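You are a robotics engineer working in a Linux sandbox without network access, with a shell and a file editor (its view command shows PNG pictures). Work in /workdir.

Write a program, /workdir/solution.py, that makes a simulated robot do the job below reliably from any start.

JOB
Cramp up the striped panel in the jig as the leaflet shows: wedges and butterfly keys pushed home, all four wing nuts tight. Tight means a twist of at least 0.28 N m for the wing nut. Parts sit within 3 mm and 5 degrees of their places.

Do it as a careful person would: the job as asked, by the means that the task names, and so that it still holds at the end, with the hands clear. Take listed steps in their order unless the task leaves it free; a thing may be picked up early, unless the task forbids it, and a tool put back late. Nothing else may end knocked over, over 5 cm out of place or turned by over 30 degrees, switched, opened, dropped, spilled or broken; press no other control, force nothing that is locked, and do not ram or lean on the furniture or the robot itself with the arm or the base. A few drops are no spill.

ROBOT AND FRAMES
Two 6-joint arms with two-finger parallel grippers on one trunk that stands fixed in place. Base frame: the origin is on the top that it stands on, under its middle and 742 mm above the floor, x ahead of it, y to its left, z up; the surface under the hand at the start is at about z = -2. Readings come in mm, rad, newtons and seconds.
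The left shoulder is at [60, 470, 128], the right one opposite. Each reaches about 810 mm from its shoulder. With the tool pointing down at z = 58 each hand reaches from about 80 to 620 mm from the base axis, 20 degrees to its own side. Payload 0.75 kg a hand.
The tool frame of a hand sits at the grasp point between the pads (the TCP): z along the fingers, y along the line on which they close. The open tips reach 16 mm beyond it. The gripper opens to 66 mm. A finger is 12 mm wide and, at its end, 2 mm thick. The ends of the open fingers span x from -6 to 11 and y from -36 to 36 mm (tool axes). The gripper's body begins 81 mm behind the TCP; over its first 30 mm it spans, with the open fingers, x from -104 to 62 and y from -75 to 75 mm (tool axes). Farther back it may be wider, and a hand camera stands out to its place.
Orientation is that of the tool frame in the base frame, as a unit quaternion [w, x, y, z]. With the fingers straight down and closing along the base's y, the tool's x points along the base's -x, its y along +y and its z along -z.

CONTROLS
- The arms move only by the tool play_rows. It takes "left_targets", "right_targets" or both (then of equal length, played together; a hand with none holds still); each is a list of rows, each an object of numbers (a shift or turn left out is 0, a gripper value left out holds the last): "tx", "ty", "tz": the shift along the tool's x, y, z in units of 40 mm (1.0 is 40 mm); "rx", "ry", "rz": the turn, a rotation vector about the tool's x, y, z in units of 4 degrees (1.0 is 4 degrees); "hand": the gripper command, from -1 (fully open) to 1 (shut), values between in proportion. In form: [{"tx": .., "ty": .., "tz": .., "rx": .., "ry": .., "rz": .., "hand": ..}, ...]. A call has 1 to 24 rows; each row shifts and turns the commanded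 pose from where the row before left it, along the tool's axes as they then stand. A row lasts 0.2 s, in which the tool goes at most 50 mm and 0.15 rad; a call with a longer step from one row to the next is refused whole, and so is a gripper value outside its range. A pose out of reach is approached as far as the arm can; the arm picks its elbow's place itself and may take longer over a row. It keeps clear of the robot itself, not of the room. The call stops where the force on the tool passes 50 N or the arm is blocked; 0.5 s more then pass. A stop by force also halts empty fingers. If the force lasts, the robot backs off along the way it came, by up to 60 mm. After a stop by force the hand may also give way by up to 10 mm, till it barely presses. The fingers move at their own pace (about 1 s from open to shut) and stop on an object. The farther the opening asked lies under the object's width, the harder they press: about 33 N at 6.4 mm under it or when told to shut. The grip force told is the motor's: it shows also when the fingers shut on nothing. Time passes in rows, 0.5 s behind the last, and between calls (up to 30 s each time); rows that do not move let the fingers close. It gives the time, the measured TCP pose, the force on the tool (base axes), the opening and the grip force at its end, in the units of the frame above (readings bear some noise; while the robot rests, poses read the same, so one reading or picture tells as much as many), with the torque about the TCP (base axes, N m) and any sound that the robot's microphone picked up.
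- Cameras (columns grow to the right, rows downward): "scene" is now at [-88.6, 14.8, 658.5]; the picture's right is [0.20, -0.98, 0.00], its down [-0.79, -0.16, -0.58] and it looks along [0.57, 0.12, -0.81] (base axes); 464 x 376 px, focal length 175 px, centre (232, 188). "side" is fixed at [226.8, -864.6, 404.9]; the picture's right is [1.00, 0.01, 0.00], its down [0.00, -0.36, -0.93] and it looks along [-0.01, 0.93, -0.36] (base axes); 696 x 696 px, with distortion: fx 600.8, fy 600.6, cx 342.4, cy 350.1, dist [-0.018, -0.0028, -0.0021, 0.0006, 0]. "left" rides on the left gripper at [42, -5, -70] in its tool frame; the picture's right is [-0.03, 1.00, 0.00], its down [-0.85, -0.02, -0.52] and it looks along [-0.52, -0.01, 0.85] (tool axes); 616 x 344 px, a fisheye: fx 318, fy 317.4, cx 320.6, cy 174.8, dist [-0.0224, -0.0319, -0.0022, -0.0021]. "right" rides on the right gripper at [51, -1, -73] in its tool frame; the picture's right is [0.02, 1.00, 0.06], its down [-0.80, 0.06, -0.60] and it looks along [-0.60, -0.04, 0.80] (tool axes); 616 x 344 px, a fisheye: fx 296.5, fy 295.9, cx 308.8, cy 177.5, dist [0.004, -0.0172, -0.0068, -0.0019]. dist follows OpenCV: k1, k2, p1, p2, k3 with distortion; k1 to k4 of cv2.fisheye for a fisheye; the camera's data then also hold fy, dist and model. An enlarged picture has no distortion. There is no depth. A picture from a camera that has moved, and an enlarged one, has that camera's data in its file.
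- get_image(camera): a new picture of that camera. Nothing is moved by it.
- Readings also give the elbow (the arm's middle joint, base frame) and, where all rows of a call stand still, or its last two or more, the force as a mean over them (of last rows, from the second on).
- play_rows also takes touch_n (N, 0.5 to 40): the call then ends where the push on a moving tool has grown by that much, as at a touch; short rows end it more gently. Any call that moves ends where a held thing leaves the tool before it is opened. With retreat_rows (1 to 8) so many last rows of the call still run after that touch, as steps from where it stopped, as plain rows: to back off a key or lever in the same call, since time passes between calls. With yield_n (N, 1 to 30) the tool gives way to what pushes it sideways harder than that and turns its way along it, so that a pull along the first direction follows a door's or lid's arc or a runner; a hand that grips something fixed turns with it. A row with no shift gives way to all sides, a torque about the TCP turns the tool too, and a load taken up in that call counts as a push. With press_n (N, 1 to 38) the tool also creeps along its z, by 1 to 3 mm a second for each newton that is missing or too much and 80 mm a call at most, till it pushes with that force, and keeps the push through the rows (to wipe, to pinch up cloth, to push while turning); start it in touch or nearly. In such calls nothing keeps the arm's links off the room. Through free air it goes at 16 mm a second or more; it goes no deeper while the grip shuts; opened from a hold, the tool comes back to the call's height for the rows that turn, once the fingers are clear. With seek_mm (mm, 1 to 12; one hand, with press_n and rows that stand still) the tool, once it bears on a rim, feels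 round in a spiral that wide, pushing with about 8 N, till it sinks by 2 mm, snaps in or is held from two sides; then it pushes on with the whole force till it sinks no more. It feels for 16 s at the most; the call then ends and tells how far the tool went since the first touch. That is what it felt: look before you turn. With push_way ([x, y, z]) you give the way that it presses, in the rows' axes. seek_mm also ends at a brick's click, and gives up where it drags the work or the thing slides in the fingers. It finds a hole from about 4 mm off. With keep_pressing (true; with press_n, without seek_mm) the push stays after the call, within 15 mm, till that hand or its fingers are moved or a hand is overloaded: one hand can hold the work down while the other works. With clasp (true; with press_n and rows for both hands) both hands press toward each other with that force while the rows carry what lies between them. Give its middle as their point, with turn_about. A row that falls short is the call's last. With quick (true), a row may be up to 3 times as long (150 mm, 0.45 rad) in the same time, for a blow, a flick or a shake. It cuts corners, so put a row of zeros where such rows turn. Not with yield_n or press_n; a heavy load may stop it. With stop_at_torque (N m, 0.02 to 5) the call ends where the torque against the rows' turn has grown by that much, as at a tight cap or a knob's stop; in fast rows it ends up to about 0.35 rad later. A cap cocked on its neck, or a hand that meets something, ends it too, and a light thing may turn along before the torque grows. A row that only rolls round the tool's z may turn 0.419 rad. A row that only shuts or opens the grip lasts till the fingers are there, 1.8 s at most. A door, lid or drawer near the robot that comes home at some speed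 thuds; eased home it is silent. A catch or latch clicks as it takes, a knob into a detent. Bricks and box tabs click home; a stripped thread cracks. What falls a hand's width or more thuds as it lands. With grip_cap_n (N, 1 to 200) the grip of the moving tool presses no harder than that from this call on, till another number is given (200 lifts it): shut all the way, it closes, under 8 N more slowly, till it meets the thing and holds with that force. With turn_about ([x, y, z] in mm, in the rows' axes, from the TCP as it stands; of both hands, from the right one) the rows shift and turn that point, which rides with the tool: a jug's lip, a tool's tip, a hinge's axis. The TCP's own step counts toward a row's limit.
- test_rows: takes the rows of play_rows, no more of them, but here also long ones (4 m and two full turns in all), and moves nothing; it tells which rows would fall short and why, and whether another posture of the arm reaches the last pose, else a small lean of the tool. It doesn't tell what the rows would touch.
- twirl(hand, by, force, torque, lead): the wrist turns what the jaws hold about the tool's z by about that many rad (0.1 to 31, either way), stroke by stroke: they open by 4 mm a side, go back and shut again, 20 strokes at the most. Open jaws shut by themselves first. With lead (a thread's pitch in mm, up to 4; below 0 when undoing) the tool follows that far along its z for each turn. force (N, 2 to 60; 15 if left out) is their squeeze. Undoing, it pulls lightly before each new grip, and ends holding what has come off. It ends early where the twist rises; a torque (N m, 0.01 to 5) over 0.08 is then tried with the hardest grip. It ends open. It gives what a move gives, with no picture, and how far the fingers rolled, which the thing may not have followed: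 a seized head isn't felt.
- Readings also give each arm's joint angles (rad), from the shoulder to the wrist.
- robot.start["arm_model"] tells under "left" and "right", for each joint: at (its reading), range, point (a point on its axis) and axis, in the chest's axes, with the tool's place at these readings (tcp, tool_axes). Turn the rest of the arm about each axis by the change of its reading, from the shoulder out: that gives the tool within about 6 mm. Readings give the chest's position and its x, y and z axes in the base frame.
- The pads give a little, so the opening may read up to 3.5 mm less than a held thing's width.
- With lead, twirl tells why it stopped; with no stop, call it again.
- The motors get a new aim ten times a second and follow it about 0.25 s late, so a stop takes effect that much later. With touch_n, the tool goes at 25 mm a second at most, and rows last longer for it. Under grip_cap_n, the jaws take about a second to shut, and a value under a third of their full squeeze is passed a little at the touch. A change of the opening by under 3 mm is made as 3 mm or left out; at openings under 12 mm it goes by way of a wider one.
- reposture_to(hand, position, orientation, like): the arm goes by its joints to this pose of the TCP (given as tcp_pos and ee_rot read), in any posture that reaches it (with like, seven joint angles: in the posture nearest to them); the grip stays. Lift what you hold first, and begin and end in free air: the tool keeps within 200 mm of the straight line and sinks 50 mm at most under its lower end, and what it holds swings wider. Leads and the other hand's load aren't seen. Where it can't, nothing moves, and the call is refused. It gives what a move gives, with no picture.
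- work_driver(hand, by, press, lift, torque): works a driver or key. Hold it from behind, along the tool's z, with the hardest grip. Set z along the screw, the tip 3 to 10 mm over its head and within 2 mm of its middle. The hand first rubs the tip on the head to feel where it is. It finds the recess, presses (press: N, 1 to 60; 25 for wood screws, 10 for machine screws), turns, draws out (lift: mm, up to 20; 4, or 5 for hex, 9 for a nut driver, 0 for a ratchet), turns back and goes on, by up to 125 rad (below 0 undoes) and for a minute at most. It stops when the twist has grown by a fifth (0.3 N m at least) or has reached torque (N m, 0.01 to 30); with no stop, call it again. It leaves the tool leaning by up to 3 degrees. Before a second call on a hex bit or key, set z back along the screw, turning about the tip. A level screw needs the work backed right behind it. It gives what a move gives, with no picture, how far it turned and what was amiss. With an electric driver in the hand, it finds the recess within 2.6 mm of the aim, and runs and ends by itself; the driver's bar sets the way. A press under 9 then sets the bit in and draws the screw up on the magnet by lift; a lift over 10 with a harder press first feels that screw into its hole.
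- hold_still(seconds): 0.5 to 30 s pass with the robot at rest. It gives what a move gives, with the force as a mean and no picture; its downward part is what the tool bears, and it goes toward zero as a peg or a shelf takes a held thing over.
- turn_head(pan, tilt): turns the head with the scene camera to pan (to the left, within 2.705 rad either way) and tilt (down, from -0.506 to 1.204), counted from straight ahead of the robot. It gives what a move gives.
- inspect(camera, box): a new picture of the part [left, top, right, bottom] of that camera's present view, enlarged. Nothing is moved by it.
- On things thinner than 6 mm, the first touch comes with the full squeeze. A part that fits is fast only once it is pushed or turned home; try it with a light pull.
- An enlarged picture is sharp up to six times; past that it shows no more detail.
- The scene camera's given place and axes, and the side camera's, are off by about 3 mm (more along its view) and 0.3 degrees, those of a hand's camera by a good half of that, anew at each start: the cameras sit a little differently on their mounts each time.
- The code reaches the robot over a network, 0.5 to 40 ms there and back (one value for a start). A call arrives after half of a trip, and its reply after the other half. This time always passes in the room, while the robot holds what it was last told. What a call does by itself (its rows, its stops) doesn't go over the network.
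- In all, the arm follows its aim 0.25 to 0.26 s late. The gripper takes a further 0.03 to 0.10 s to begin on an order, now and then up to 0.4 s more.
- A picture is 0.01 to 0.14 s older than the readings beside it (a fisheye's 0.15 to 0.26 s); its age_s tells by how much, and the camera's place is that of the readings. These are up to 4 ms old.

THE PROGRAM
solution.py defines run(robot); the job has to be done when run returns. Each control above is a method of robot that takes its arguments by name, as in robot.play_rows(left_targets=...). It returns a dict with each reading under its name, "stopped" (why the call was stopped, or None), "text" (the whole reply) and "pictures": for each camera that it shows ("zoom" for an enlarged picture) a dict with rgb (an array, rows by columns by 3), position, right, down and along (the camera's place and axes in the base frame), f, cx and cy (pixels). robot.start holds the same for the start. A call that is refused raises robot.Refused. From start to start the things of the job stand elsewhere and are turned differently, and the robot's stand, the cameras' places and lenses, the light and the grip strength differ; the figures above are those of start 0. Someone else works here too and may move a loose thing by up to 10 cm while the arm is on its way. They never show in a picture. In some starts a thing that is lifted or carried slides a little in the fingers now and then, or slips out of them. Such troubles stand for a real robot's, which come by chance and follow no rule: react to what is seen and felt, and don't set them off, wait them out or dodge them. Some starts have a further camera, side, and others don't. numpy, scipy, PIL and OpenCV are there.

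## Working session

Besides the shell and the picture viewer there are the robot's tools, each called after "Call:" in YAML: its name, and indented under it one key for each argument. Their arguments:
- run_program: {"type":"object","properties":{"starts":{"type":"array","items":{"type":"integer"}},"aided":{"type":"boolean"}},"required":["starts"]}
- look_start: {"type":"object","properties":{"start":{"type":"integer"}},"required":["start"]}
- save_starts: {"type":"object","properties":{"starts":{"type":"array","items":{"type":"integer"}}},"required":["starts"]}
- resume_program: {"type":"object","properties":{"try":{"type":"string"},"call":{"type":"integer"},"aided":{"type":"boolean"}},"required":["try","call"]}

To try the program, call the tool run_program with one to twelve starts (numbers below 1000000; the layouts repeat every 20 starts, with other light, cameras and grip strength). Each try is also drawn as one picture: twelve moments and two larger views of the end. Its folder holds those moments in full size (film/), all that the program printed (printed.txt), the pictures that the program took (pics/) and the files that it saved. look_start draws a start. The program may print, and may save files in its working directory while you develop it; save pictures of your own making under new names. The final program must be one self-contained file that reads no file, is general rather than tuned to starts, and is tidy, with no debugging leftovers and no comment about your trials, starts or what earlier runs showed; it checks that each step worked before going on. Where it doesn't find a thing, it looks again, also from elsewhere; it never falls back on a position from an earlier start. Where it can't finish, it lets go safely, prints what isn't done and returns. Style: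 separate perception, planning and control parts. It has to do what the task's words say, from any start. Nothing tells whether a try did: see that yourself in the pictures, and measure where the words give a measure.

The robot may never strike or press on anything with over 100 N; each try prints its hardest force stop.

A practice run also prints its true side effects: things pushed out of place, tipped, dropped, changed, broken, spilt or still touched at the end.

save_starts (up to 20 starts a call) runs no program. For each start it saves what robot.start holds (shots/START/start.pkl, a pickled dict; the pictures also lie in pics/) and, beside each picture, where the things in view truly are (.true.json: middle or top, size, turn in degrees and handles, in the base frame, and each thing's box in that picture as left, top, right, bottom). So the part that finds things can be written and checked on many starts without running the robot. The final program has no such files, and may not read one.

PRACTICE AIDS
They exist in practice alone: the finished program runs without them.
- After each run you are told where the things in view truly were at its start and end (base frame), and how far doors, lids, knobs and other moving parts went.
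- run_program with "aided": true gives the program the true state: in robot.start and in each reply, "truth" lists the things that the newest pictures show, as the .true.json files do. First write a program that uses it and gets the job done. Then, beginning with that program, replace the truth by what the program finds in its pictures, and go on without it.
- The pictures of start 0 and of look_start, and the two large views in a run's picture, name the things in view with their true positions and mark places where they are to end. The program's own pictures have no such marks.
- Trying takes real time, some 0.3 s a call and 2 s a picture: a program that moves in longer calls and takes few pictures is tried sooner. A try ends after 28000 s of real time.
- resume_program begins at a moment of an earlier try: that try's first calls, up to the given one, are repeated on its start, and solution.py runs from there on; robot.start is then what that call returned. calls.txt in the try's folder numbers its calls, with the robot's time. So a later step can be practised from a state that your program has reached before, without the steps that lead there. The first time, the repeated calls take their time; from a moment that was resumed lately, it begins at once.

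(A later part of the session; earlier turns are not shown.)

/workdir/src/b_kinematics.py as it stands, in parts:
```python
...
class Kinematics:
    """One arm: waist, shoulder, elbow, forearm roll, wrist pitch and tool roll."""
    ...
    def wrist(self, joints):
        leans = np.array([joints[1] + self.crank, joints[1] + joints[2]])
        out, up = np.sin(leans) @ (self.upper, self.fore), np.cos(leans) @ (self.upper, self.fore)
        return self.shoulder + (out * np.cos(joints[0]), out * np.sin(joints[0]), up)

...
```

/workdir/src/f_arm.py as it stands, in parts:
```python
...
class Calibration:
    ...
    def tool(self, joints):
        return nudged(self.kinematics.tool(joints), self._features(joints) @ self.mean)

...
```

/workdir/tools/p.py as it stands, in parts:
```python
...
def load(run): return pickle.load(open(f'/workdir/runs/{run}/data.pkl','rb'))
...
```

```bash
cd /workdir && cat src/c_fit.py src/e_survey.py; cat exp/ramp.py; cat tools/ed.py tools/at.sh tools/lg.sh; ls runs | tail -5
```

```text
from a_geometry import *
# ======================================================================================
# PERCEPTION: fitting solid models to the edges in pictures
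# ======================================================================================


class Frame:
    """Something with a pose, which may ride on another frame."""

    def __init__(self, local=None, parent=None, shape=None):
        self.local = np.eye(4) if local is None else local
        self.parent = parent
        self.shape = shape

    @property
    def pose(self):
        return self.local if self.parent is None else self.parent.pose @ self.local

    @pose.setter
    def pose(self, value):
        self.local = value if self.parent is None else inv(self.parent.pose) @ value

    @property
    def place(self):
        return self.pose[:3, 3]

    def attach(self, parent):
        now = self.pose
        self.parent = parent
        self.pose = now

    def rides_on(self, other):
        return self is other or (self.parent is not None and self.parent.rides_on(other))


class View:
    """A pinhole picture, its camera's frame and the edges in it."""

    BINS = 12

    def __init__(self, picture, camera, covers=()):
        self.rgb = picture["rgb"]
        self.f = float(picture["f"])
        self.centre = np.array([picture["cx"], picture["cy"]], float) - 0.5
        self.size = np.array(self.rgb.shape[1::-1])
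        self.camera = camera
        self.covers = list(covers)
        self.soft = cv2.GaussianBlur(self.rgb.astype(np.float32), (0, 0), 0.9)
        self.gx = cv2.Sobel(self.soft, cv2.CV_32F, 1, 0, scale=0.125)
        self.gy = cv2.Sobel(self.soft, cv2.CV_32F, 0, 1, scale=0.125)
        slopes = np.sqrt((self.gx[::3, ::3] ** 2 + self.gy[::3, ::3] ** 2).mean(2))
        self.noise = max(0.15, float(np.percentile(slopes, 40)))
        self._distances = None

    def project(self, points):
        v = apply(inv(self.camera.pose), points)
        return self.centre + self.f * v[..., :2] / np.maximum(v[..., 2:], 1e-3)

    def shows(self, pixels, border=3):
        return ((pixels >= border) & (pixels <= self.size - 1 - border)).all(-1)

    def hidden(self, points, things):
        out = np.zeros(len(points), bool)
        for thing in list(things) + self.covers:
            back = inv(thing.pose)
            rest = np.flatnonzero(~out)
            out[rest] = thing.shape.hides(apply(back, self.camera.place), apply(back, points[rest]))
        return out

    def colours(self, pixels):
        return sample(self.soft, pixels[None])[0]

    @property
    def distances(self):
        """For each direction of edge, the distance to the nearest such edge."""
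        if self._distances is None:
            xx, yy, xy = (cv2.transform(a * b, np.full((1, 3), 1 / 3))
                          for a, b in ((self.gx, self.gx), (self.gy, self.gy), (self.gx, self.gy)))
            way = 0.5 * np.arctan2(2 * xy, xx - yy)
            level = 1.6 * self.noise + 0.004 * cv2.transform(self.soft, np.full((1, 3), 1 / 3))
            strength = 100 * np.minimum(np.sqrt(xx + yy) / level, 200)
            edges = cv2.Canny((strength * np.cos(way)).astype(np.int16), (strength * np.sin(way)).astype(np.int16),
                              120, 220, L2gradient=True)
            rows, columns = np.nonzero(edges)
            self._distances = np.empty((self.BINS,) + edges.shape, np.float16)
            for k in range(self.BINS):
                along = np.abs(wrap(way[rows, columns] - k * np.pi / self.BINS, np.pi)) < np.pi / self.BINS
                mask = np.ones(edges.shape, np.uint8)
                mask[rows[along], columns[along]] = 0
                self._distances[k] = cv2.distanceTransform(mask, cv2.DIST_L2, 3).clip(max=999)
        return self._distances


def sample(image, pixels):
    pixels = np.asarray(pixels, np.float32)
    return cv2.remap(image, pixels[..., 0], pixels[..., 1], cv2.INTER_LINEAR, borderMode=cv2.BORDER_REPLICATE)


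class Outline:
    """Points on the edges of a thing that a view should show."""

    def __init__(self, view, thing, others=(), spacing=5.0, only=None):
        self.view, self.thing = view, thing
        shape, at = thing.shape, thing.pose
        eye = apply(inv(at), view.camera.place)
        facing = np.einsum("nkj,nj->nk", shape.faces, eye - shape.points) > 0
        pixels = view.project(apply(at, shape.points))
        wanted = view.shows(pixels) & (~shape.smooth | (facing[:, 0] != facing[:, 1]))
        if only is not None:
            wanted &= only(apply(at, shape.points))
        index = np.flatnonzero(wanted)
        ahead = view.project(apply(at, shape.points[index] + shape.ways[index] * shape.lengths[index, None]))
        run = np.cumsum(np.minimum(np.linalg.norm(ahead - pixels[index], axis=1) / spacing, 1))
        index = index[np.diff(np.floor(run), prepend=0) > 0]
        index = index[~view.hidden(apply(at, shape.points[index]), {thing, *others})]
        self.points, self.ways, self.lines = shape.points[index], shape.ways[index], shape.lines[index]
        self.update()

    def __len__(self):
        return len(self.points)

    def update(self):
        at = self.thing.pose
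        self.world = apply(at, self.points)
        self.pixels = self.view.project(self.world)
        self.along = unit(self.view.project(apply(at, self.points + 0.1 * self.ways)) - self.pixels)
        self.across = self.along[:, ::-1] * (1, -1)

    def slopes(self, frames):
        """How the pixels move with a step of each of the frames."""
        camera = self.view.camera.pose
        v = apply(inv(camera), self.world)
        depth = np.maximum(v[:, 2], 1.0)
        lens = np.zeros((len(v), 2, 3))
        lens[:, 0, 0] = lens[:, 1, 1] = self.view.f / depth
        lens[:, :, 2] = -self.view.f * v[:, :2] / depth[:, None] ** 2
        out = np.zeros((len(v), 2, 6 * len(frames)))
        for k, frame in enumerate(frames):
            sign = int(self.thing.rides_on(frame)) - int(self.view.camera.rides_on(frame))
            if sign:
                at = frame.pose
                shift = sign * lens @ (camera[:3, :3].T @ at[:3, :3])
                out[:, :, 6 * k:6 * k + 3] = shift
                out[:, :, 6 * k + 3:6 * k + 6] = np.cross(apply(inv(at), self.world)[:, None], shift)
        return out

    def match(self, reach):
        """The offset (px) of the likeliest edge across each point, and how clear it is (0 to 1)."""
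        view = self.view
        steps = np.arange(-np.ceil(2.5 * reach + 1), np.ceil(2.5 * reach + 1) + 0.1, 1.0)
        line = self.pixels[:, None] + steps[:, None] * self.across[:, None]
        slope = 0
        for side in (-2, 0, 2):
            at = line + side * self.along[:, None]
            slope = slope + (sample(view.gx, at) * self.across[:, :1, None] + sample(view.gy, at) * self.across[:, 1:, None])
        slope = np.sqrt((slope ** 2).mean(2)) / 3
        before, peak, after = slope[:, :-2], slope[:, 1:-1], slope[:, 2:]
        bend = np.maximum(2 * peak - before - after, 1e-6)
        offsets = steps[1:-1] + np.clip(0.5 * (after - before) / bend, -0.5, 0.5)
        level = 2.0 * view.noise + 0.008 * view.colours(self.pixels).mean(1, keepdims=True)
        strongest = cv2.dilate(slope.astype(np.float32), np.ones((1, 9), np.uint8))[:, 1:-1]
        clear = np.where((peak >= before) & (peak > after) & (peak > 0.5 * level) & (peak > 0.25 * strongest),
                         peak ** 2 / (peak ** 2 + level ** 2), 0)
        best = (clear * peak ** 0.3 * np.exp(-0.5 * (offsets / reach) ** 2)).argmax(1)
        rows = np.arange(len(best))
        return offsets[rows, best], clear[rows, best]

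    def support(self):
        """For each point, how well an edge of the picture bears it out (0 to 1)."""
        if not len(self):
            return np.zeros(0)
        offsets, clear = self.match(1.0)
        return clear * np.exp(-0.5 * (offsets / 0.8) ** 2)


class Fit:
    """Moves frames till the things' edges lie on those of the views.

    doubts maps each frame that may move to its uncertainty: six spreads along and
    about its own axes, or their covariance.
    """

    def __init__(self, views, things, doubts, others=(), only=None, spacing=5.0):
        self.views, self.things, self.only, self.spacing = list(views), list(things), only, spacing
        self.others = {*things, *others}
        self.frames = list(doubts)
        self.start = self.state
        self.prior = np.zeros((6 * len(doubts),) * 2)
        for k, doubt in enumerate(doubts.values()):
            doubt = np.asarray(doubt, float)
            self.prior[6 * k:6 * k + 6, 6 * k:6 * k + 6] = doubt if doubt.ndim == 2 else np.diag(doubt ** 2)
        self.prior += 1e-10 * np.eye(len(self.prior))
        self.stiffness = np.linalg.inv(self.prior)
        self.covariance = self.prior
        self.trace()

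    @property
    def state(self):
        return [frame.local for frame in self.frames]

    @state.setter
    def state(self, poses):
        for frame, local in zip(self.frames, poses):
            frame.local = local

    def trace(self):
        outlines = [Outline(view, thing, self.others, self.spacing, self.only)
                    for view in self.views for thing in self.things]
        self.outlines = [outline for outline in outlines if len(outline)]

    def move(self, state, step):
        self.state = [nudged(local, step[6 * k:6 * k + 6]) for k, local in enumerate(state)]
        for outline in self.outlines:
            outline.update()

    def strain(self):
        return np.concatenate([difference(a, b) for a, b in zip(self.start, self.state)])

    def guesses(self, count, tries):
        """Promising steps within the doubts, by an annealed random search."""
        random = np.random.default_rng(0)
        root = np.linalg.cholesky(self.prior)
        thin = max(1, sum(map(len, self.outlines)) // 250)
        parts = []
        for outline in self.outlines:
            across = outline.across[::thin]
            bins = np.round(np.arctan2(across[:, 1], across[:, 0]) / np.pi * View.BINS).astype(int) % View.BINS
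            parts.append((outline.view, outline.pixels[::thin], outline.slopes(self.frames)[::thin] @ root, bins))
        slopes = np.concatenate([part[2] for part in parts])
        power, axes = np.linalg.eigh(np.einsum("nik,nil->kl", slopes, slopes) / len(slopes))
        power = np.sqrt(power.clip(1e-9))

        def scores(steps, reach):
            total = 0
            for view, pixels, slope, bins in parts:
                at = np.rint(pixels[:, :, None] + slope @ steps.T).astype(np.int32)
                far = view.distances[bins[:, None], at[:, 1].clip(0, view.size[1] - 1), at[:, 0].clip(0, view.size[0] - 1)]
                total = total + (1 / (1 + (far.astype(np.float32) / reach) ** 2)).sum(0)
            return total / len(slopes) - 0.002 * (steps ** 2).sum(1)

        def distinct(steps, values, apart, most):
            order, kept = np.argsort(-values), []
            spots = steps @ axes * power
            while len(order) and len(kept) < most:
                kept.append(order[0])
                order = order[np.linalg.norm(spots[order] - spots[order[0]], axis=1) > apart]
            return steps[kept]

        reach = max(2.0, power.max() / 3)
        steps = 1.2 * random.standard_normal((tries, len(root)))
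        while reach > 1.2:
            best = distinct(steps, scores(steps, reach), reach, tries // 40)
            jumps = random.standard_normal((len(best), 30, len(root))) * np.minimum(0.6, 0.5 * reach / power)
            jumps[:, 0] = 0
            steps = (best[:, None] + jumps @ axes.T).reshape(-1, len(root))
            reach *= 0.75
        return distinct(steps, scores(steps, 1.5), 2.0, count) @ root.T

    def refine(self, reaches):
        for reach in reaches:
            if not self.outlines:
                return
            rows, offsets, weights = [], [], []
            for outline in self.outlines:
                offset, clear = outline.match(reach)
                rows.append(np.einsum("ni,nik->nk", outline.across, outline.slopes(self.frames)))
                offsets.append(offset)
                weights.append(clear / np.sqrt(1 + np.bincount(outline.lines)[outline.lines] / 10))
            rows, offsets, weights = np.vstack(rows), np.concatenate(offsets), np.concatenate(weights)
            strain, step = self.strain(), np.zeros(len(self.prior))
            for _ in range(4):
                weight = weights / (1 + ((offsets - rows @ step) / reach) ** 2) ** 2 / max(1.0, reach) ** 2
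                self.covariance = np.linalg.inv(rows.T @ (rows * weight[:, None]) + self.stiffness)
                step = self.covariance @ (rows.T @ (weight * offsets) - self.stiffness @ strain)
            self.move(self.state, step)

    def support(self, thing=None):
        """The share of the edges that the views bear out, and the number of points."""
        values = [o.support() for o in self.outlines if thing in (None, o.thing)]
        return (float(np.concatenate(values).mean()), sum(map(len, values))) if values else (0.0, 0)

    def solve(self, guesses=4, tries=1200):
        if not self.outlines:
            return self
        first, results = self.state, []
        for step in [np.zeros(len(self.prior))] + list(self.guesses(guesses, tries) if guesses else []):
            self.move(first, step)
            self.refine((3, 2, 1.4, 1))
            share, count = self.support()
            strain = self.strain()
            results.append((share * min(count, 300) - 0.3 * strain @ self.stiffness @ strain, self.state))
        self.state = max(results, key=lambda result: result[0])[1]
        self.trace()
        self.refine((1.5, 1, 0.8, 0.7))
        return self

    def undo(self):
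        self.state = self.start
from d_parts import *
# ======================================================================================
# PERCEPTION: finding the things on the table
# ======================================================================================


class Trouble(Exception):
    """A step did not work."""


class Overhead:
    """A view redrawn from straight above at some height, with colours relative to the ground's."""

    def __init__(self, view, middle, half, step=3.0):
        self.view, self.step = view, step
        xs, ys = (np.arange(-h, h + step / 2, step) for h in np.broadcast_to(half, 2))
        self.places = middle + np.stack(np.meshgrid(xs, ys, [0.0], indexing="ij"), -1)[:, :, 0]
        pixels = view.project(self.places)
        self.free = view.shows(pixels)
        self.tones = np.log(sample(view.soft, pixels) + 4)
        warmth = self.warmth
        self.tones -= np.median(self.tones[warmth <= np.percentile(warmth, 60)], axis=0)

    @property
    def warmth(self):
        return self.tones[..., 0] - self.tones[..., 2]

    def likeness(self, kind):
        """How much each place looks like a thing of that kind (0 to 1)."""
        red, green, blue = np.moveaxis(self.tones, -1, 0)
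        value = {"key": np.minimum(np.minimum(-blue / 0.6, (0.45 - red) / 0.3), (red - blue) / 0.22),
                 "leaflet": np.minimum(blue / 0.25, red / 0.7),
                 "washer": np.minimum(np.minimum((red - blue) / 0.2, (blue + 0.5) / 0.2), (0.9 - red + blue) / 0.4),
                 "wedge": (red - green - 0.55) / 0.3,
                 "nut": (green - blue - 0.5) / 0.5}.get(kind, (red - blue) / 0.45)
        return (value.clip(0, 1) * self.free).astype(np.float32)

    def exclude(self, things):
        hidden = self.view.hidden(self.places.reshape(-1, 3), things).reshape(self.free.shape)
        self.free &= ~ndimage.binary_dilation(hidden)

    def largest(self, mask):
        """The corners of the hull of a mask's largest patch."""
        labels, _ = ndimage.label(ndimage.binary_opening(mask, iterations=2))
        if not labels.any():
            return None
        places = self.places[labels == np.bincount(labels[labels > 0]).argmax()]
        return places[ConvexHull(places[:, :2]).vertices]

    def left_edge(self):
        """A level pose on the table's left edge, with x along it."""
        table = ndimage.binary_opening(self.free & (self.warmth < 0.15), iterations=2)
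        edge = np.array([places[row][-1] for places, row in zip(self.places, table) if places[0, 0] > 200 and row.any()])
        slope, y, *_ = theilslopes(edge[:, 1], edge[:, 0], method="joint")
        return flat(0, y, 0, np.arctan(slope))

    def keep_to_table(self):
        table = self.largest(self.free & (self.warmth < 0.15))
        self.free &= Convex(prism(table[:, :2], -999, 999)).outside(self.places) < -8

    def blobs(self, kind, size, count):
        """Level poses at which an oblong of that size stands out."""
        likeness = self.likeness(kind)
        half, rim = np.asarray(size[:2]) / 2, 12.0
        steps = np.arange(-(n := int((np.hypot(*half) + rim) / self.step) + 1), n + 1) * self.step
        grid = np.stack(np.meshgrid(steps, steps, indexing="ij"), -1)
        yaws, scores = np.arange(0, np.pi, 8.0 / half.max()), []
        for yaw in yaws:
            beyond = (np.abs(grid @ rot(Z * yaw)[:2, :2]) - half).max(-1)
            inside, around = beyond <= 0, (beyond > 0.4 * rim) & (beyond < rim)
            scores.append(cv2.filter2D(likeness, -1, inside / inside.sum() - 0.7 * around / around.sum()))
        best, which, found = np.max(scores, 0), np.argmax(scores, 0), []
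        while len(found) < count and best.max() > 0.1:
            at = np.unravel_index(best.argmax(), best.shape)
            found.append(flat(*self.places[at], yaws[which[at]]))
            best[(np.abs(apply(inv(found[-1]), self.places)[..., :2]) < 1.2 * half).all(-1)] = 0
        return found


def best_fit(views, choices, doubt, others, guesses=3):
    """Fits each of the things chosen; gives (support, thing) of the one that fits best."""
    results = [(Fit(views, [thing], {thing: doubt}, others, spacing=3).solve(guesses, 600).support(), thing)
               for thing in choices]
    return max(((share * count / (count + 8), thing) for (share, count), thing in results),
               key=lambda result: result[0], default=(0.0, None))


class Scene:
    """What is known of the things. Their sizes share one scale, which the jig gives."""

    TABLE = -2.0
    MIDDLE, HALF = np.array([360.0, 0.0, 0.0]), (400, 720)

    def __init__(self, view, shoulders):
        self.scale, self.things = 1.0, []
        self.fixtures = [Frame(shape=Shape(trunk_pieces(shoulders), spacing=50))]
        self.jig = self._find_jig(view)
        self.things.append(self.jig)
        self.find(view, STAVES, 3)
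        self._find_leaflet(view)
        self.wall = Frame(self.overhead(view, 0).left_edge() @ pose(WALL_GAP * Y),
                          shape=Shape([[box(-600, 1200, 0, 400, -100, 900)]], spacing=500))
        self.fixtures.append(self.wall)

    def of(self, *kinds):
        return [thing for thing in self.things if thing.kind in kinds]

    def lose(self, thing):
        thing.attach(None)
        self.things.remove(thing)

    def overhead(self, view, height):
        overhead = Overhead(view, self.MIDDLE + Z * (self.TABLE + height), self.HALF)
        overhead.keep_to_table()
        overhead.exclude(self.things + self.fixtures)
        return overhead

    def _find_jig(self, view):
        eye, overhead = view.camera.place, self.overhead(view, 15)
        for guess in (1.0, 1.06, 0.94):
            for at in overhead.blobs("jig", Thing("jig", 1.0).size * guess, 2):
                at = shifted(at, -15 * Z)
                at = pose(eye + (at[:3, 3] - eye) / guess, at[:3, :3])
                for yaw in (0, np.pi):
                    jig = Thing("jig", 1.0, at @ flat(0, 0, 0, yaw))
                    ray = np.r_[apply(inv(jig.pose), eye), 0, 0, 0]
                    doubt = np.diag(np.square([10, 10, 0, 0, 0, 0.05])) + np.outer(ray, ray) * 0.03 ** 2
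                    if best_fit([view], [jig], doubt, [], guesses=6)[0] > 0.55:
                        self.scale = float((eye[2] - self.TABLE) / (eye[2] - jig.place[2]))
                        return Thing("jig", self.scale, pose(eye + (jig.place - eye) * self.scale, jig.pose[:3, :3]))
        raise Trouble("the jig is not to be seen")

    def _find_leaflet(self, view):
        """The leaflet leans back from its foot, the longest edge of it that faces the camera."""
        overhead = self.overhead(view, 0)
        corners = overhead.largest(overhead.likeness("leaflet") > 0.7)
        if corners is not None:
            edges = np.roll(corners, -1, 0) - corners
            foot = np.argmax(np.cross(edges, Z) @ (view.camera.place - corners.mean(0)))
            back = unit(np.cross(Z, edges[foot]))
            self.fixtures.append(Frame(pose(corners[foot] + edges[foot] / 2, np.c_[back, np.cross(Z, back), Z]),
                                       shape=Shape(leaflet_pieces(np.linalg.norm(edges[foot])), spacing=50)))

    def find(self, view, kinds, count, ground=0.0):
        """Adds things of these kinds, which stand at that height over the table, till there are so many."""
        if len(self.of(*kinds)) >= count:
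            return
        size = Thing(kinds[0], self.scale).size
        height = min(size[2] * 0.7, 8 if kinds[0] == "tray" else 20)
        small = size.max() < 60
        yaws = np.arange(4) * np.pi / 4 if small else (0, np.pi)
        doubt = [5, 5, 0, 0, 0, 0.25] if small else [6, 6, 0.3, 0, 0, 0.04]
        overhead = self.overhead(view, ground + height)
        while len(self.of(*kinds)) < count:
            best, found = 0.55, None
            for at in overhead.blobs(kinds[0], size, 8):
                choices = [Thing(kind, self.scale, at @ flat(0, 0, -height, yaw)) for kind in kinds for yaw in yaws]
                support, thing = best_fit([view], choices, doubt, self.things)
                if support > best and self.has_room(thing):
                    best, found = support, thing
                if best > 0.62:
                    break
            if found is None:
                return
            self.things.append(found)
            overhead.exclude([found])

    def has_room(self, thing):
        points = apply(thing.pose, thing.shape.points[::5])
        return all((other.shape.clearance(apply(inv(other.pose), points)) < 0.3).mean() < 0.3
                   and np.linalg.norm(other.middle - thing.middle) > 8
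                   for other in self.things if other.kind != "tray" and other is not thing)

    def find_all(self, view):
        self.find(view, ["tray"], 1)
        for tray in self.of("tray"):
            for kind, seats in TRAY_SEATS.items():
                for seat in seats:
                    thing = Thing(kind, self.scale, tray.pose @ flat(*np.multiply(seat, self.scale), np.pi / 2))
                    if len(self.of(kind)) < len(seats) and self.has_room(thing):
                        if best_fit([view], [thing], [1, 1, 0.5, 0, 0, 0.02], self.things)[0] > 0.3:
                            self.things.append(thing)
            self.find(view, ["nut"], 4, tray.place[2] + TRAY_TOP * self.scale - self.TABLE)
        for kinds, count in ((STAVES, 3), (["bar"], 2), (["key"], 4)):
            self.find(view, kinds, count)
def _turn(k, by, limit, step):
    H = JOB.hands; seat = JOB.seats[5][k]; nut = seat.thing; s = np.sign(by); by = abs(by) * DEG
    for _ in range(5):
        arm = H.fork(nut); start = arm.tool.pose
        if s < 0: arm.spin(start, arm.joints[5] + np.pi * np.floor((2.8 - arm.joints[5] + .7) / np.pi) - .7)
        arm.set_gap(16 * nut.scale + 4.5); out = []; first = s * arm.joints[5] + FORK_PLAY
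        end = min(first + by, 2.75)
        while s * arm.aim[5] < end - .01 and s * arm.twist < limit:
            arm.spin(start, s * min(end, max(first - .13, s * arm.aim[5] + step))); out.append(f'{(arm.joints[5] - s * first) / DEG:.0f}:{arm.twist:.2f}')
        log('RAMP', k, 'yaw', round(yaw_of(inv(JOB.scene.jig.pose) @ nut.pose) / DEG), 'z', seat.offset[2].round(2), '|', ' '.join(out[-24:])); tight = s * arm.twist > limit
        done = s * arm.joints[5] - first
        arm.spin(start, arm.joints[5] - s * .25); arm.set_gap(52)
        nut.pose = nut.pose @ flat(0, 0, 0, -s * done); by -= done
        if tight or by < .05: break
    H.unfork(arm)
def EXTRA():
    for a in PLAN: _turn(*a)
PLAN = [(2, 60, .9, 1), (3, 222, .9, 1), (3, 200, .8, .12), (2, 400, 1.5, .12), (2, -700, 5, 1), (3, -60, 5, .12),
        (0, 225, 1, 1), (1, 185, 1, 1), (1, 200, 1.2, .15), (0, 50, 1.6, .12), (0, -700, 5, .5), (1, -60, 5, .12), (1, 300, 1.5, .15)]
def sub(f,*pairs):
    f='/workdir/'+f;s=open(f).read()
    for a,b in pairs:
        assert s.count(a)==1,(f,s.count(a),a);s=s.replace(a,b)
    open(f,'w').write(s)
def between(f,a,b,new):
    f='/workdir/'+f;s=open(f).read();i=s.index(a);j=s.index(b,i+1) if b else len(s);open(f,'w').write(s[:i]+new+s[j:])
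#!/bin/bash
# at.sh run from to [width]
awk -v a=$2 -v b=$3 '{n=substr($1,2)+0} n>=a&&n<=b' /workdir/runs/$1/log.txt | sed -E 's/ +/ /g; s/\[ /[/g; s/\. / /g; s/\.\]/]/g; s/ \]/]/g; s/^\[([0-9]+) [0-9]+s\]/\1/; s/ [0-9.]+s$//; s/-0 /0 /g; s/look (.) dtool (\[[^]]*\]) seen [0-9]+/\1 \2/; s/calls //' | cut -c1-${4:-170}
#!/bin/bash
# lg.sh run fromstep tostep [width]
awk -v a=$2 -v b=$3 '/STEP/{for(i=1;i<=NF;i++)if($i=="STEP")k=$(i+1)} k>=a&&k<=b' /workdir/runs/$1/log.txt | sed -E 's/ +/ /g; s/\[ /[/g; s/\. / /g; s/\.\]/]/g; s/ \]/]/g; s/^\[([0-9]+) [0-9]+s\]/\1/; s/ [0-9.]+s$//; s/-0 /0 /g; s/look (.) dtool \[[^]]*\] seen [0-9]+/\1/; s/calls //' | grep -v " way " | cut -c1-${4:-160}
028_start15
029_start15
030_start15
031_start15
032_start15
```

```bash
cd /workdir && cat exp/tr.py; grep -l "body" runs/*/printed.txt runs/*/log.txt 2>/dev/null | head; ls runs | tr '\n' ' '; grep -h "body" runs/*/printed.txt runs/*/log.txt | head -5 | cut -c1-400
```

```text
def run(robot):
    global BOT; BOT = _Bot(robot)
    np.set_printoptions(precision=2, suppress=True, linewidth=220)
    arm = Arm(robot, 'right'); left = Arm(robot, 'left')
    left.move([left.calibration.joints(pointing(flat(250, 0, 150)))])
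    def test(*Ts):
        rows = [dict(zip(("tx", "ty", "tz", "rx", "ry", "rz"), (difference(a, b) / np.repeat([40, 4 * DEG], 3)).tolist())) for a, b in itertools.pairwise([arm.tool.pose, *Ts])]
        return robot.test_rows(right_targets=rows)['text']
    f = open('log.txt', 'w')
    print(test(pointing(flat(250, 0, 100))), file=f)
    print(test(pointing(flat(250, 0, 100)), pointing(flat(300, -300, 100)), pointing(flat(70, 0, 0, 1.5))), file=f)
    left.move([left.calibration.joints(parking(left))])
    for name, c in (('post', np.zeros(3)), ('foot', arm.kinematics.shoulder * (1, 1, 0))):
      for az in (0, 0.7, 1.3):
        for lean in (-12, 0, 12):
            out = []
            for yaw in (0, np.pi / 2, 2.6, -np.pi / 2):
                lo, hi = 40, 300; u = rot(Z * az)[:, 0]
                for _ in range(6):
                    r = (lo + hi) / 2; p = c + r * u
                    T = swung(pointing(flat(*p, yaw + (az if name == 'foot' else 1.4))), p, np.cross(Z, u) * lean * DEG)
                    ok = 'row 2' not in test(shifted(T, 100 * u + 50 * Z), T)
                    lo, hi = (lo, r) if ok else (r, hi)
                out.append(round(hi))
            print(name, az, lean, out, file=f)
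runs/023_start0/printed.txt
runs/020_start2/log.txt
runs/023_start0/log.txt
002_start0 003_start7 004_start9 005_start9 006_start13 006_start9 007_start13 008_start0 008_start1 008_start2 008_start3 008_start4 008_start5 008_start6 008_start7 008_start8 008_start9 009_start9 010_start2 010_start3 011_start2 011_start8 011_start9 012_start3 013_start3 014_start3 015_start2 016_start2 017_start2 018_start2 019_start15 019_start2 019_start3 019_start9 020_start2 021_start2 022_start2 023_start0 023_start15 023_start3 023_start9 024_start15 025_start15 026_start15 027_start15 028_start15 029_start15 030_start15 031_start15 032_start15 TROUBLE 60 lay_stave the left arm was stopped: stopped in row 17 (left hand): the arm was blocked (arm near the robot's body); the commanded 
[-0.64 -0.49  2.78  0.3   0.73 -1.15] 0.06 {'stopped': None, 'text': "right hand would fall short: row 1 (row 1: the arm would meet the robot's body; short by 13.0 mm and 0.017 rad; no clear posture reaches the last pose from here; it does with the tool turned by [-0.227, 0.122, -0.052] rad about the base axes)", 'right hand would fall short': "row 1 (row 1: the arm would meet the robot's body; sh
[1.55 0.55 1.5  0.   1.09 0.05] 0.08 {'stopped': None, 'text': "right hand would fall short: row 1 (row 1: the arm would meet the robot's body; short by 42.0 mm and 0.105 rad; no clear posture reaches the last pose from here; it does with the tool turned by [0.035, 0.524, 0.0] rad about the base axes)", 'right hand would fall short': "row 1 (row 1: the arm would meet the robot's body; short by 42.
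[60 82s] TEXT ["stopped in row 17 (left hand): the arm was blocked (arm near the robot's body); the commanded pose is now the measured one"] stopped in row 17 (left hand): the arm was blocked (arm near the robot's body); the commanded pose is now the measured one
[60 82s] TROUBLE the left arm was stopped: stopped in row 17 (left hand): the arm was blocked (arm near the robot's body); the commanded pose is now the measured one
```

```bash
cd /workdir && cat runs/021_start2/log.txt | cut -c1-300; cat runs/022_start2/log.txt | cut -c1-300 | tail -22; tools/at.sh 023_start0 50 64 200; python - <<'E'
import json,glob
for s in range(20):
    f=glob.glob(f'/workdir/shots/{s}/pics/*scene*.true.json')[0]
    d=json.load(open(f))
    d=d if isinstance(d,list) else d.get('things',d)
    out=[]
    for t in d:
        p=t.get('middle') or t.get('top')
        if p is None: continue
        import math
        r=min(math.hypot(p[0]-60,p[1]-470),math.hypot(p[0]-60,p[1]+470)); r0=math.hypot(p[0],p[1])
        if r<200 or r0<140: out.append((t.get('name'),[round(x) for x in p[:2]],t.get('turn'),round(r),round(r0)))
    print(s,out)
E
```

```text
right hand would fall short: row 1 (row 1: the arm would meet the other arm; short by 87.0 mm and 0.0 rad; no clear posture reaches the last pose from here; it does with the tool turned by [0.367, 0.367, 0.0] rad about the base axes)
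right hand would fall short: row 1, 2, 3 (row 1: the arm would meet the other arm; short by 87.0 mm and 0.0 rad; no clear posture reaches the last pose from here; it does with the tool turned by [0.035, 0.524, 0.0] rad about the base axes)
post 0 -12 [129, 162, 44, 109]
post 0 0 [105, 121, 44, 81]
post 0 12 [77, 89, 44, 56]
post 0.7 -12 [93, 105, 44, 97]
post 0.7 0 [81, 85, 44, 81]
post 0.7 12 [44, 44, 44, 44]
post 1.3 -12 [72, 72, 44, 77]
post 1.3 0 [44, 44, 44, 44]
post 1.3 12 [44, 44, 44, 44]
foot 0 -12 [186, 207, 186, 207]
foot 0 0 [138, 154, 158, 154]
foot 0 12 [121, 138, 146, 138]
foot 0.7 -12 [190, 211, 44, 211]
foot 0.7 0 [142, 154, 44, 158]
foot 0.7 12 [125, 142, 44, 142]
foot 1.3 -12 [178, 198, 44, 202]
foot 1.3 0 [150, 146, 44, 174]
foot 1.3 12 [117, 133, 44, 133]
50 l [0.3 -1 0.4 0.1 0 -0.2] jig 0.31/794 dark stave 0.84/322 [-0.5 0.3 0.6 0 -0.3 0.1] injig [41.8 -0.1 34.6 0.2 -0.2 90.1]
50 CHECK dark stave [-10.2 -0.5 0.6] 0.3
50 way l [[334, 89, 88]]
53 l [-1 0.8 0.9 0.2 0 -0.1] jig 0.44/339
55 settle 2 True [-0.6 -1 -0.3] [0 0 -0.2] bend 1.26
56 bear [-5 0.6 -0] off [-2.7 -0.3 -1.1] [0.6 -0.3 0.5] F [16.4 -14.4 -2.2] gap 0.0
57 bear [0 0 -0] off [0.2 1.6 -0.1] [0.3 -0.2 0.3] F [-7.1 8.7 -0.6] gap 0.0
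59 l [0.9 0.1 0.7 0.2 0.2 0] jig 0.60/236 dark stave 0.88/221 [-0.2 -5.3 -0.3 0.1 0.1 0.1] injig [57.9 -0.6 34.2 0.2 -0.1 90.2]
59 CHECK dark stave [5.7 -1 0.2] 0.2
59 STEP 1 lay_stave [('light stave', array([0., 0]))] real 89
59 HOP light stave [200 452 -2] left cost 3.2 to [351 87 32] True
59 way l [[201, 443, 66]]
60 TEXT ["stopped in row 17 (left hand): the arm was blocked (arm near the robot's body); the commanded pose is now the measured one"] stopped in row 17 (left hand): the arm was blocked (arm near the 
60 TROUBLE the left arm was stopped: stopped in row 17 (left hand): the arm was blocked (arm near the robot's body); the commanded pose is now the measured one
61 way l [[320, 445, 290]]
0 []
1 []
2 []
3 []
4 []
5 []
6 []
7 []
8 []
9 []
10 []
11 []
12 []
13 []
14 []
15 []
16 []
17 []
18 []
19 []
```

```bash
cd /workdir && cat tools/p.py; python - <<'E'
import json,glob,math
d=json.load(open(glob.glob('/workdir/shots/0/pics/*scene*.true.json')[0]))
print(str(d)[:600])
E
cd src && python - <<'E'
import pickle,sys
from j_job import *
np.set_printoptions(precision=2,suppress=True,linewidth=200)
D=pickle.load(open('/workdir/runs/023_start0/data.pkl','rb'))
st=pickle.load(open('/workdir/shots/0/start.pkl','rb'))
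k=Kinematics(st['arm_model']['left'],np.round(st['chest position']))
for d in D:
    if d[0]=='play' and d[1]==60:
        print(len(d[5])); print(k.tool(d[6]),d[6],k.wrist(d[6])-k.shoulder); print(k.tool(d[5][-1]),d[5][-1],k.wrist(d[5][-1])-k.shoulder)
print(k.low,k.high,k.hand,k.fore,k.upper)
E
```

```text
"""p.py RUN a b : per play: read tcp, aim - read, force"""
import sys,pickle
sys.path.insert(0,'/workdir/src')
from f_arm import *
np.set_printoptions(precision=1,suppress=True,linewidth=200)
S=pickle.load(open('/workdir/shots/0/start.pkl','rb'))
K={s:Kinematics(S['arm_model'][s],np.round(S['chest position'])) for s in('left','right')}
def load(run): return pickle.load(open(f'/workdir/runs/{run}/data.pkl','rb'))
if __name__=='__main__':
  D=load(sys.argv[1]); rs=list(map(int,sys.argv[2:]))
  for a,b in zip(rs[::2],rs[1::2]):
    for d in D:
        if d[0]=='play' and a<=d[1]<=b:
            k=K[d[2]];T=k.tool(d[6]);A=k.tool(d[5][-1])
            print(d[1],d[2][0],len(d[5]),'tcp',T[:3,3],'moved',T[:3,3]-k.tool(d[3])[:3,3],'lead',A[:3,3]-T[:3,3],'dq',((d[5][-1]-d[6])*1000).round().astype(int),'F',d[7],'gap',d[9])
    print()
{'time_s': 0.0, 'things': [{'name': 'dark stave', 'centre': [321.0, 483.0, 8.0], 'size': [276.0, 51.0, 20.0], 'yaw': 99.0, 'tilt': 0, 'foot_top_z': [-2.0, 18.0], 'box': [120, 177, 183, 190]}, {'name': 'light stave', 'centre': [201.0, 456.0, 8.0], 'size': [276.0, 51.0, 20.0], 'yaw': 96.0, 'tilt': 0, 'foot_top_z': [-2.0, 18.0], 'box': [110, 198, 179, 216]}, {'name': 'dark stave', 'centre': [475.0, 392.0, 8.0], 'size': [276.0, 51.0, 20.0], 'yaw': -91.0, 'tilt': 0, 'foot_top_z': [-2.0, 18.0], 'box': [155, 154, 211, 172]}, {'name': 'butterfly key', 'centre': [514.0, 215.0, 10.0], 'size': [24.0, 37.
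18
[[  0.02   0.99  -0.11 224.6 ]
 [  0.97   0.01   0.25 430.94]
 [  0.25  -0.11  -0.96  77.14]
 [  0.     0.     0.     1.  ]] [-0.44 -0.35  2.49  0.19  1.22  1.05] [186.03 -88.67 141.45]
[[ -0.14   0.98  -0.12 199.14]
 [  0.95   0.16   0.27 454.75]
 [  0.28  -0.08  -0.96  67.18]
 [  0.     0.     0.     1.  ]] [-0.4  -0.43  2.6   0.22  1.21  0.91] [162.79 -69.17 130.06]
[-3.05 -1.82  0.03 -3.05 -1.83 -3.05] [3.05 1.22 3.11 3.05 2.2  3.05] 199.75299747438086 299.9354263837468 305.8949492881502
```

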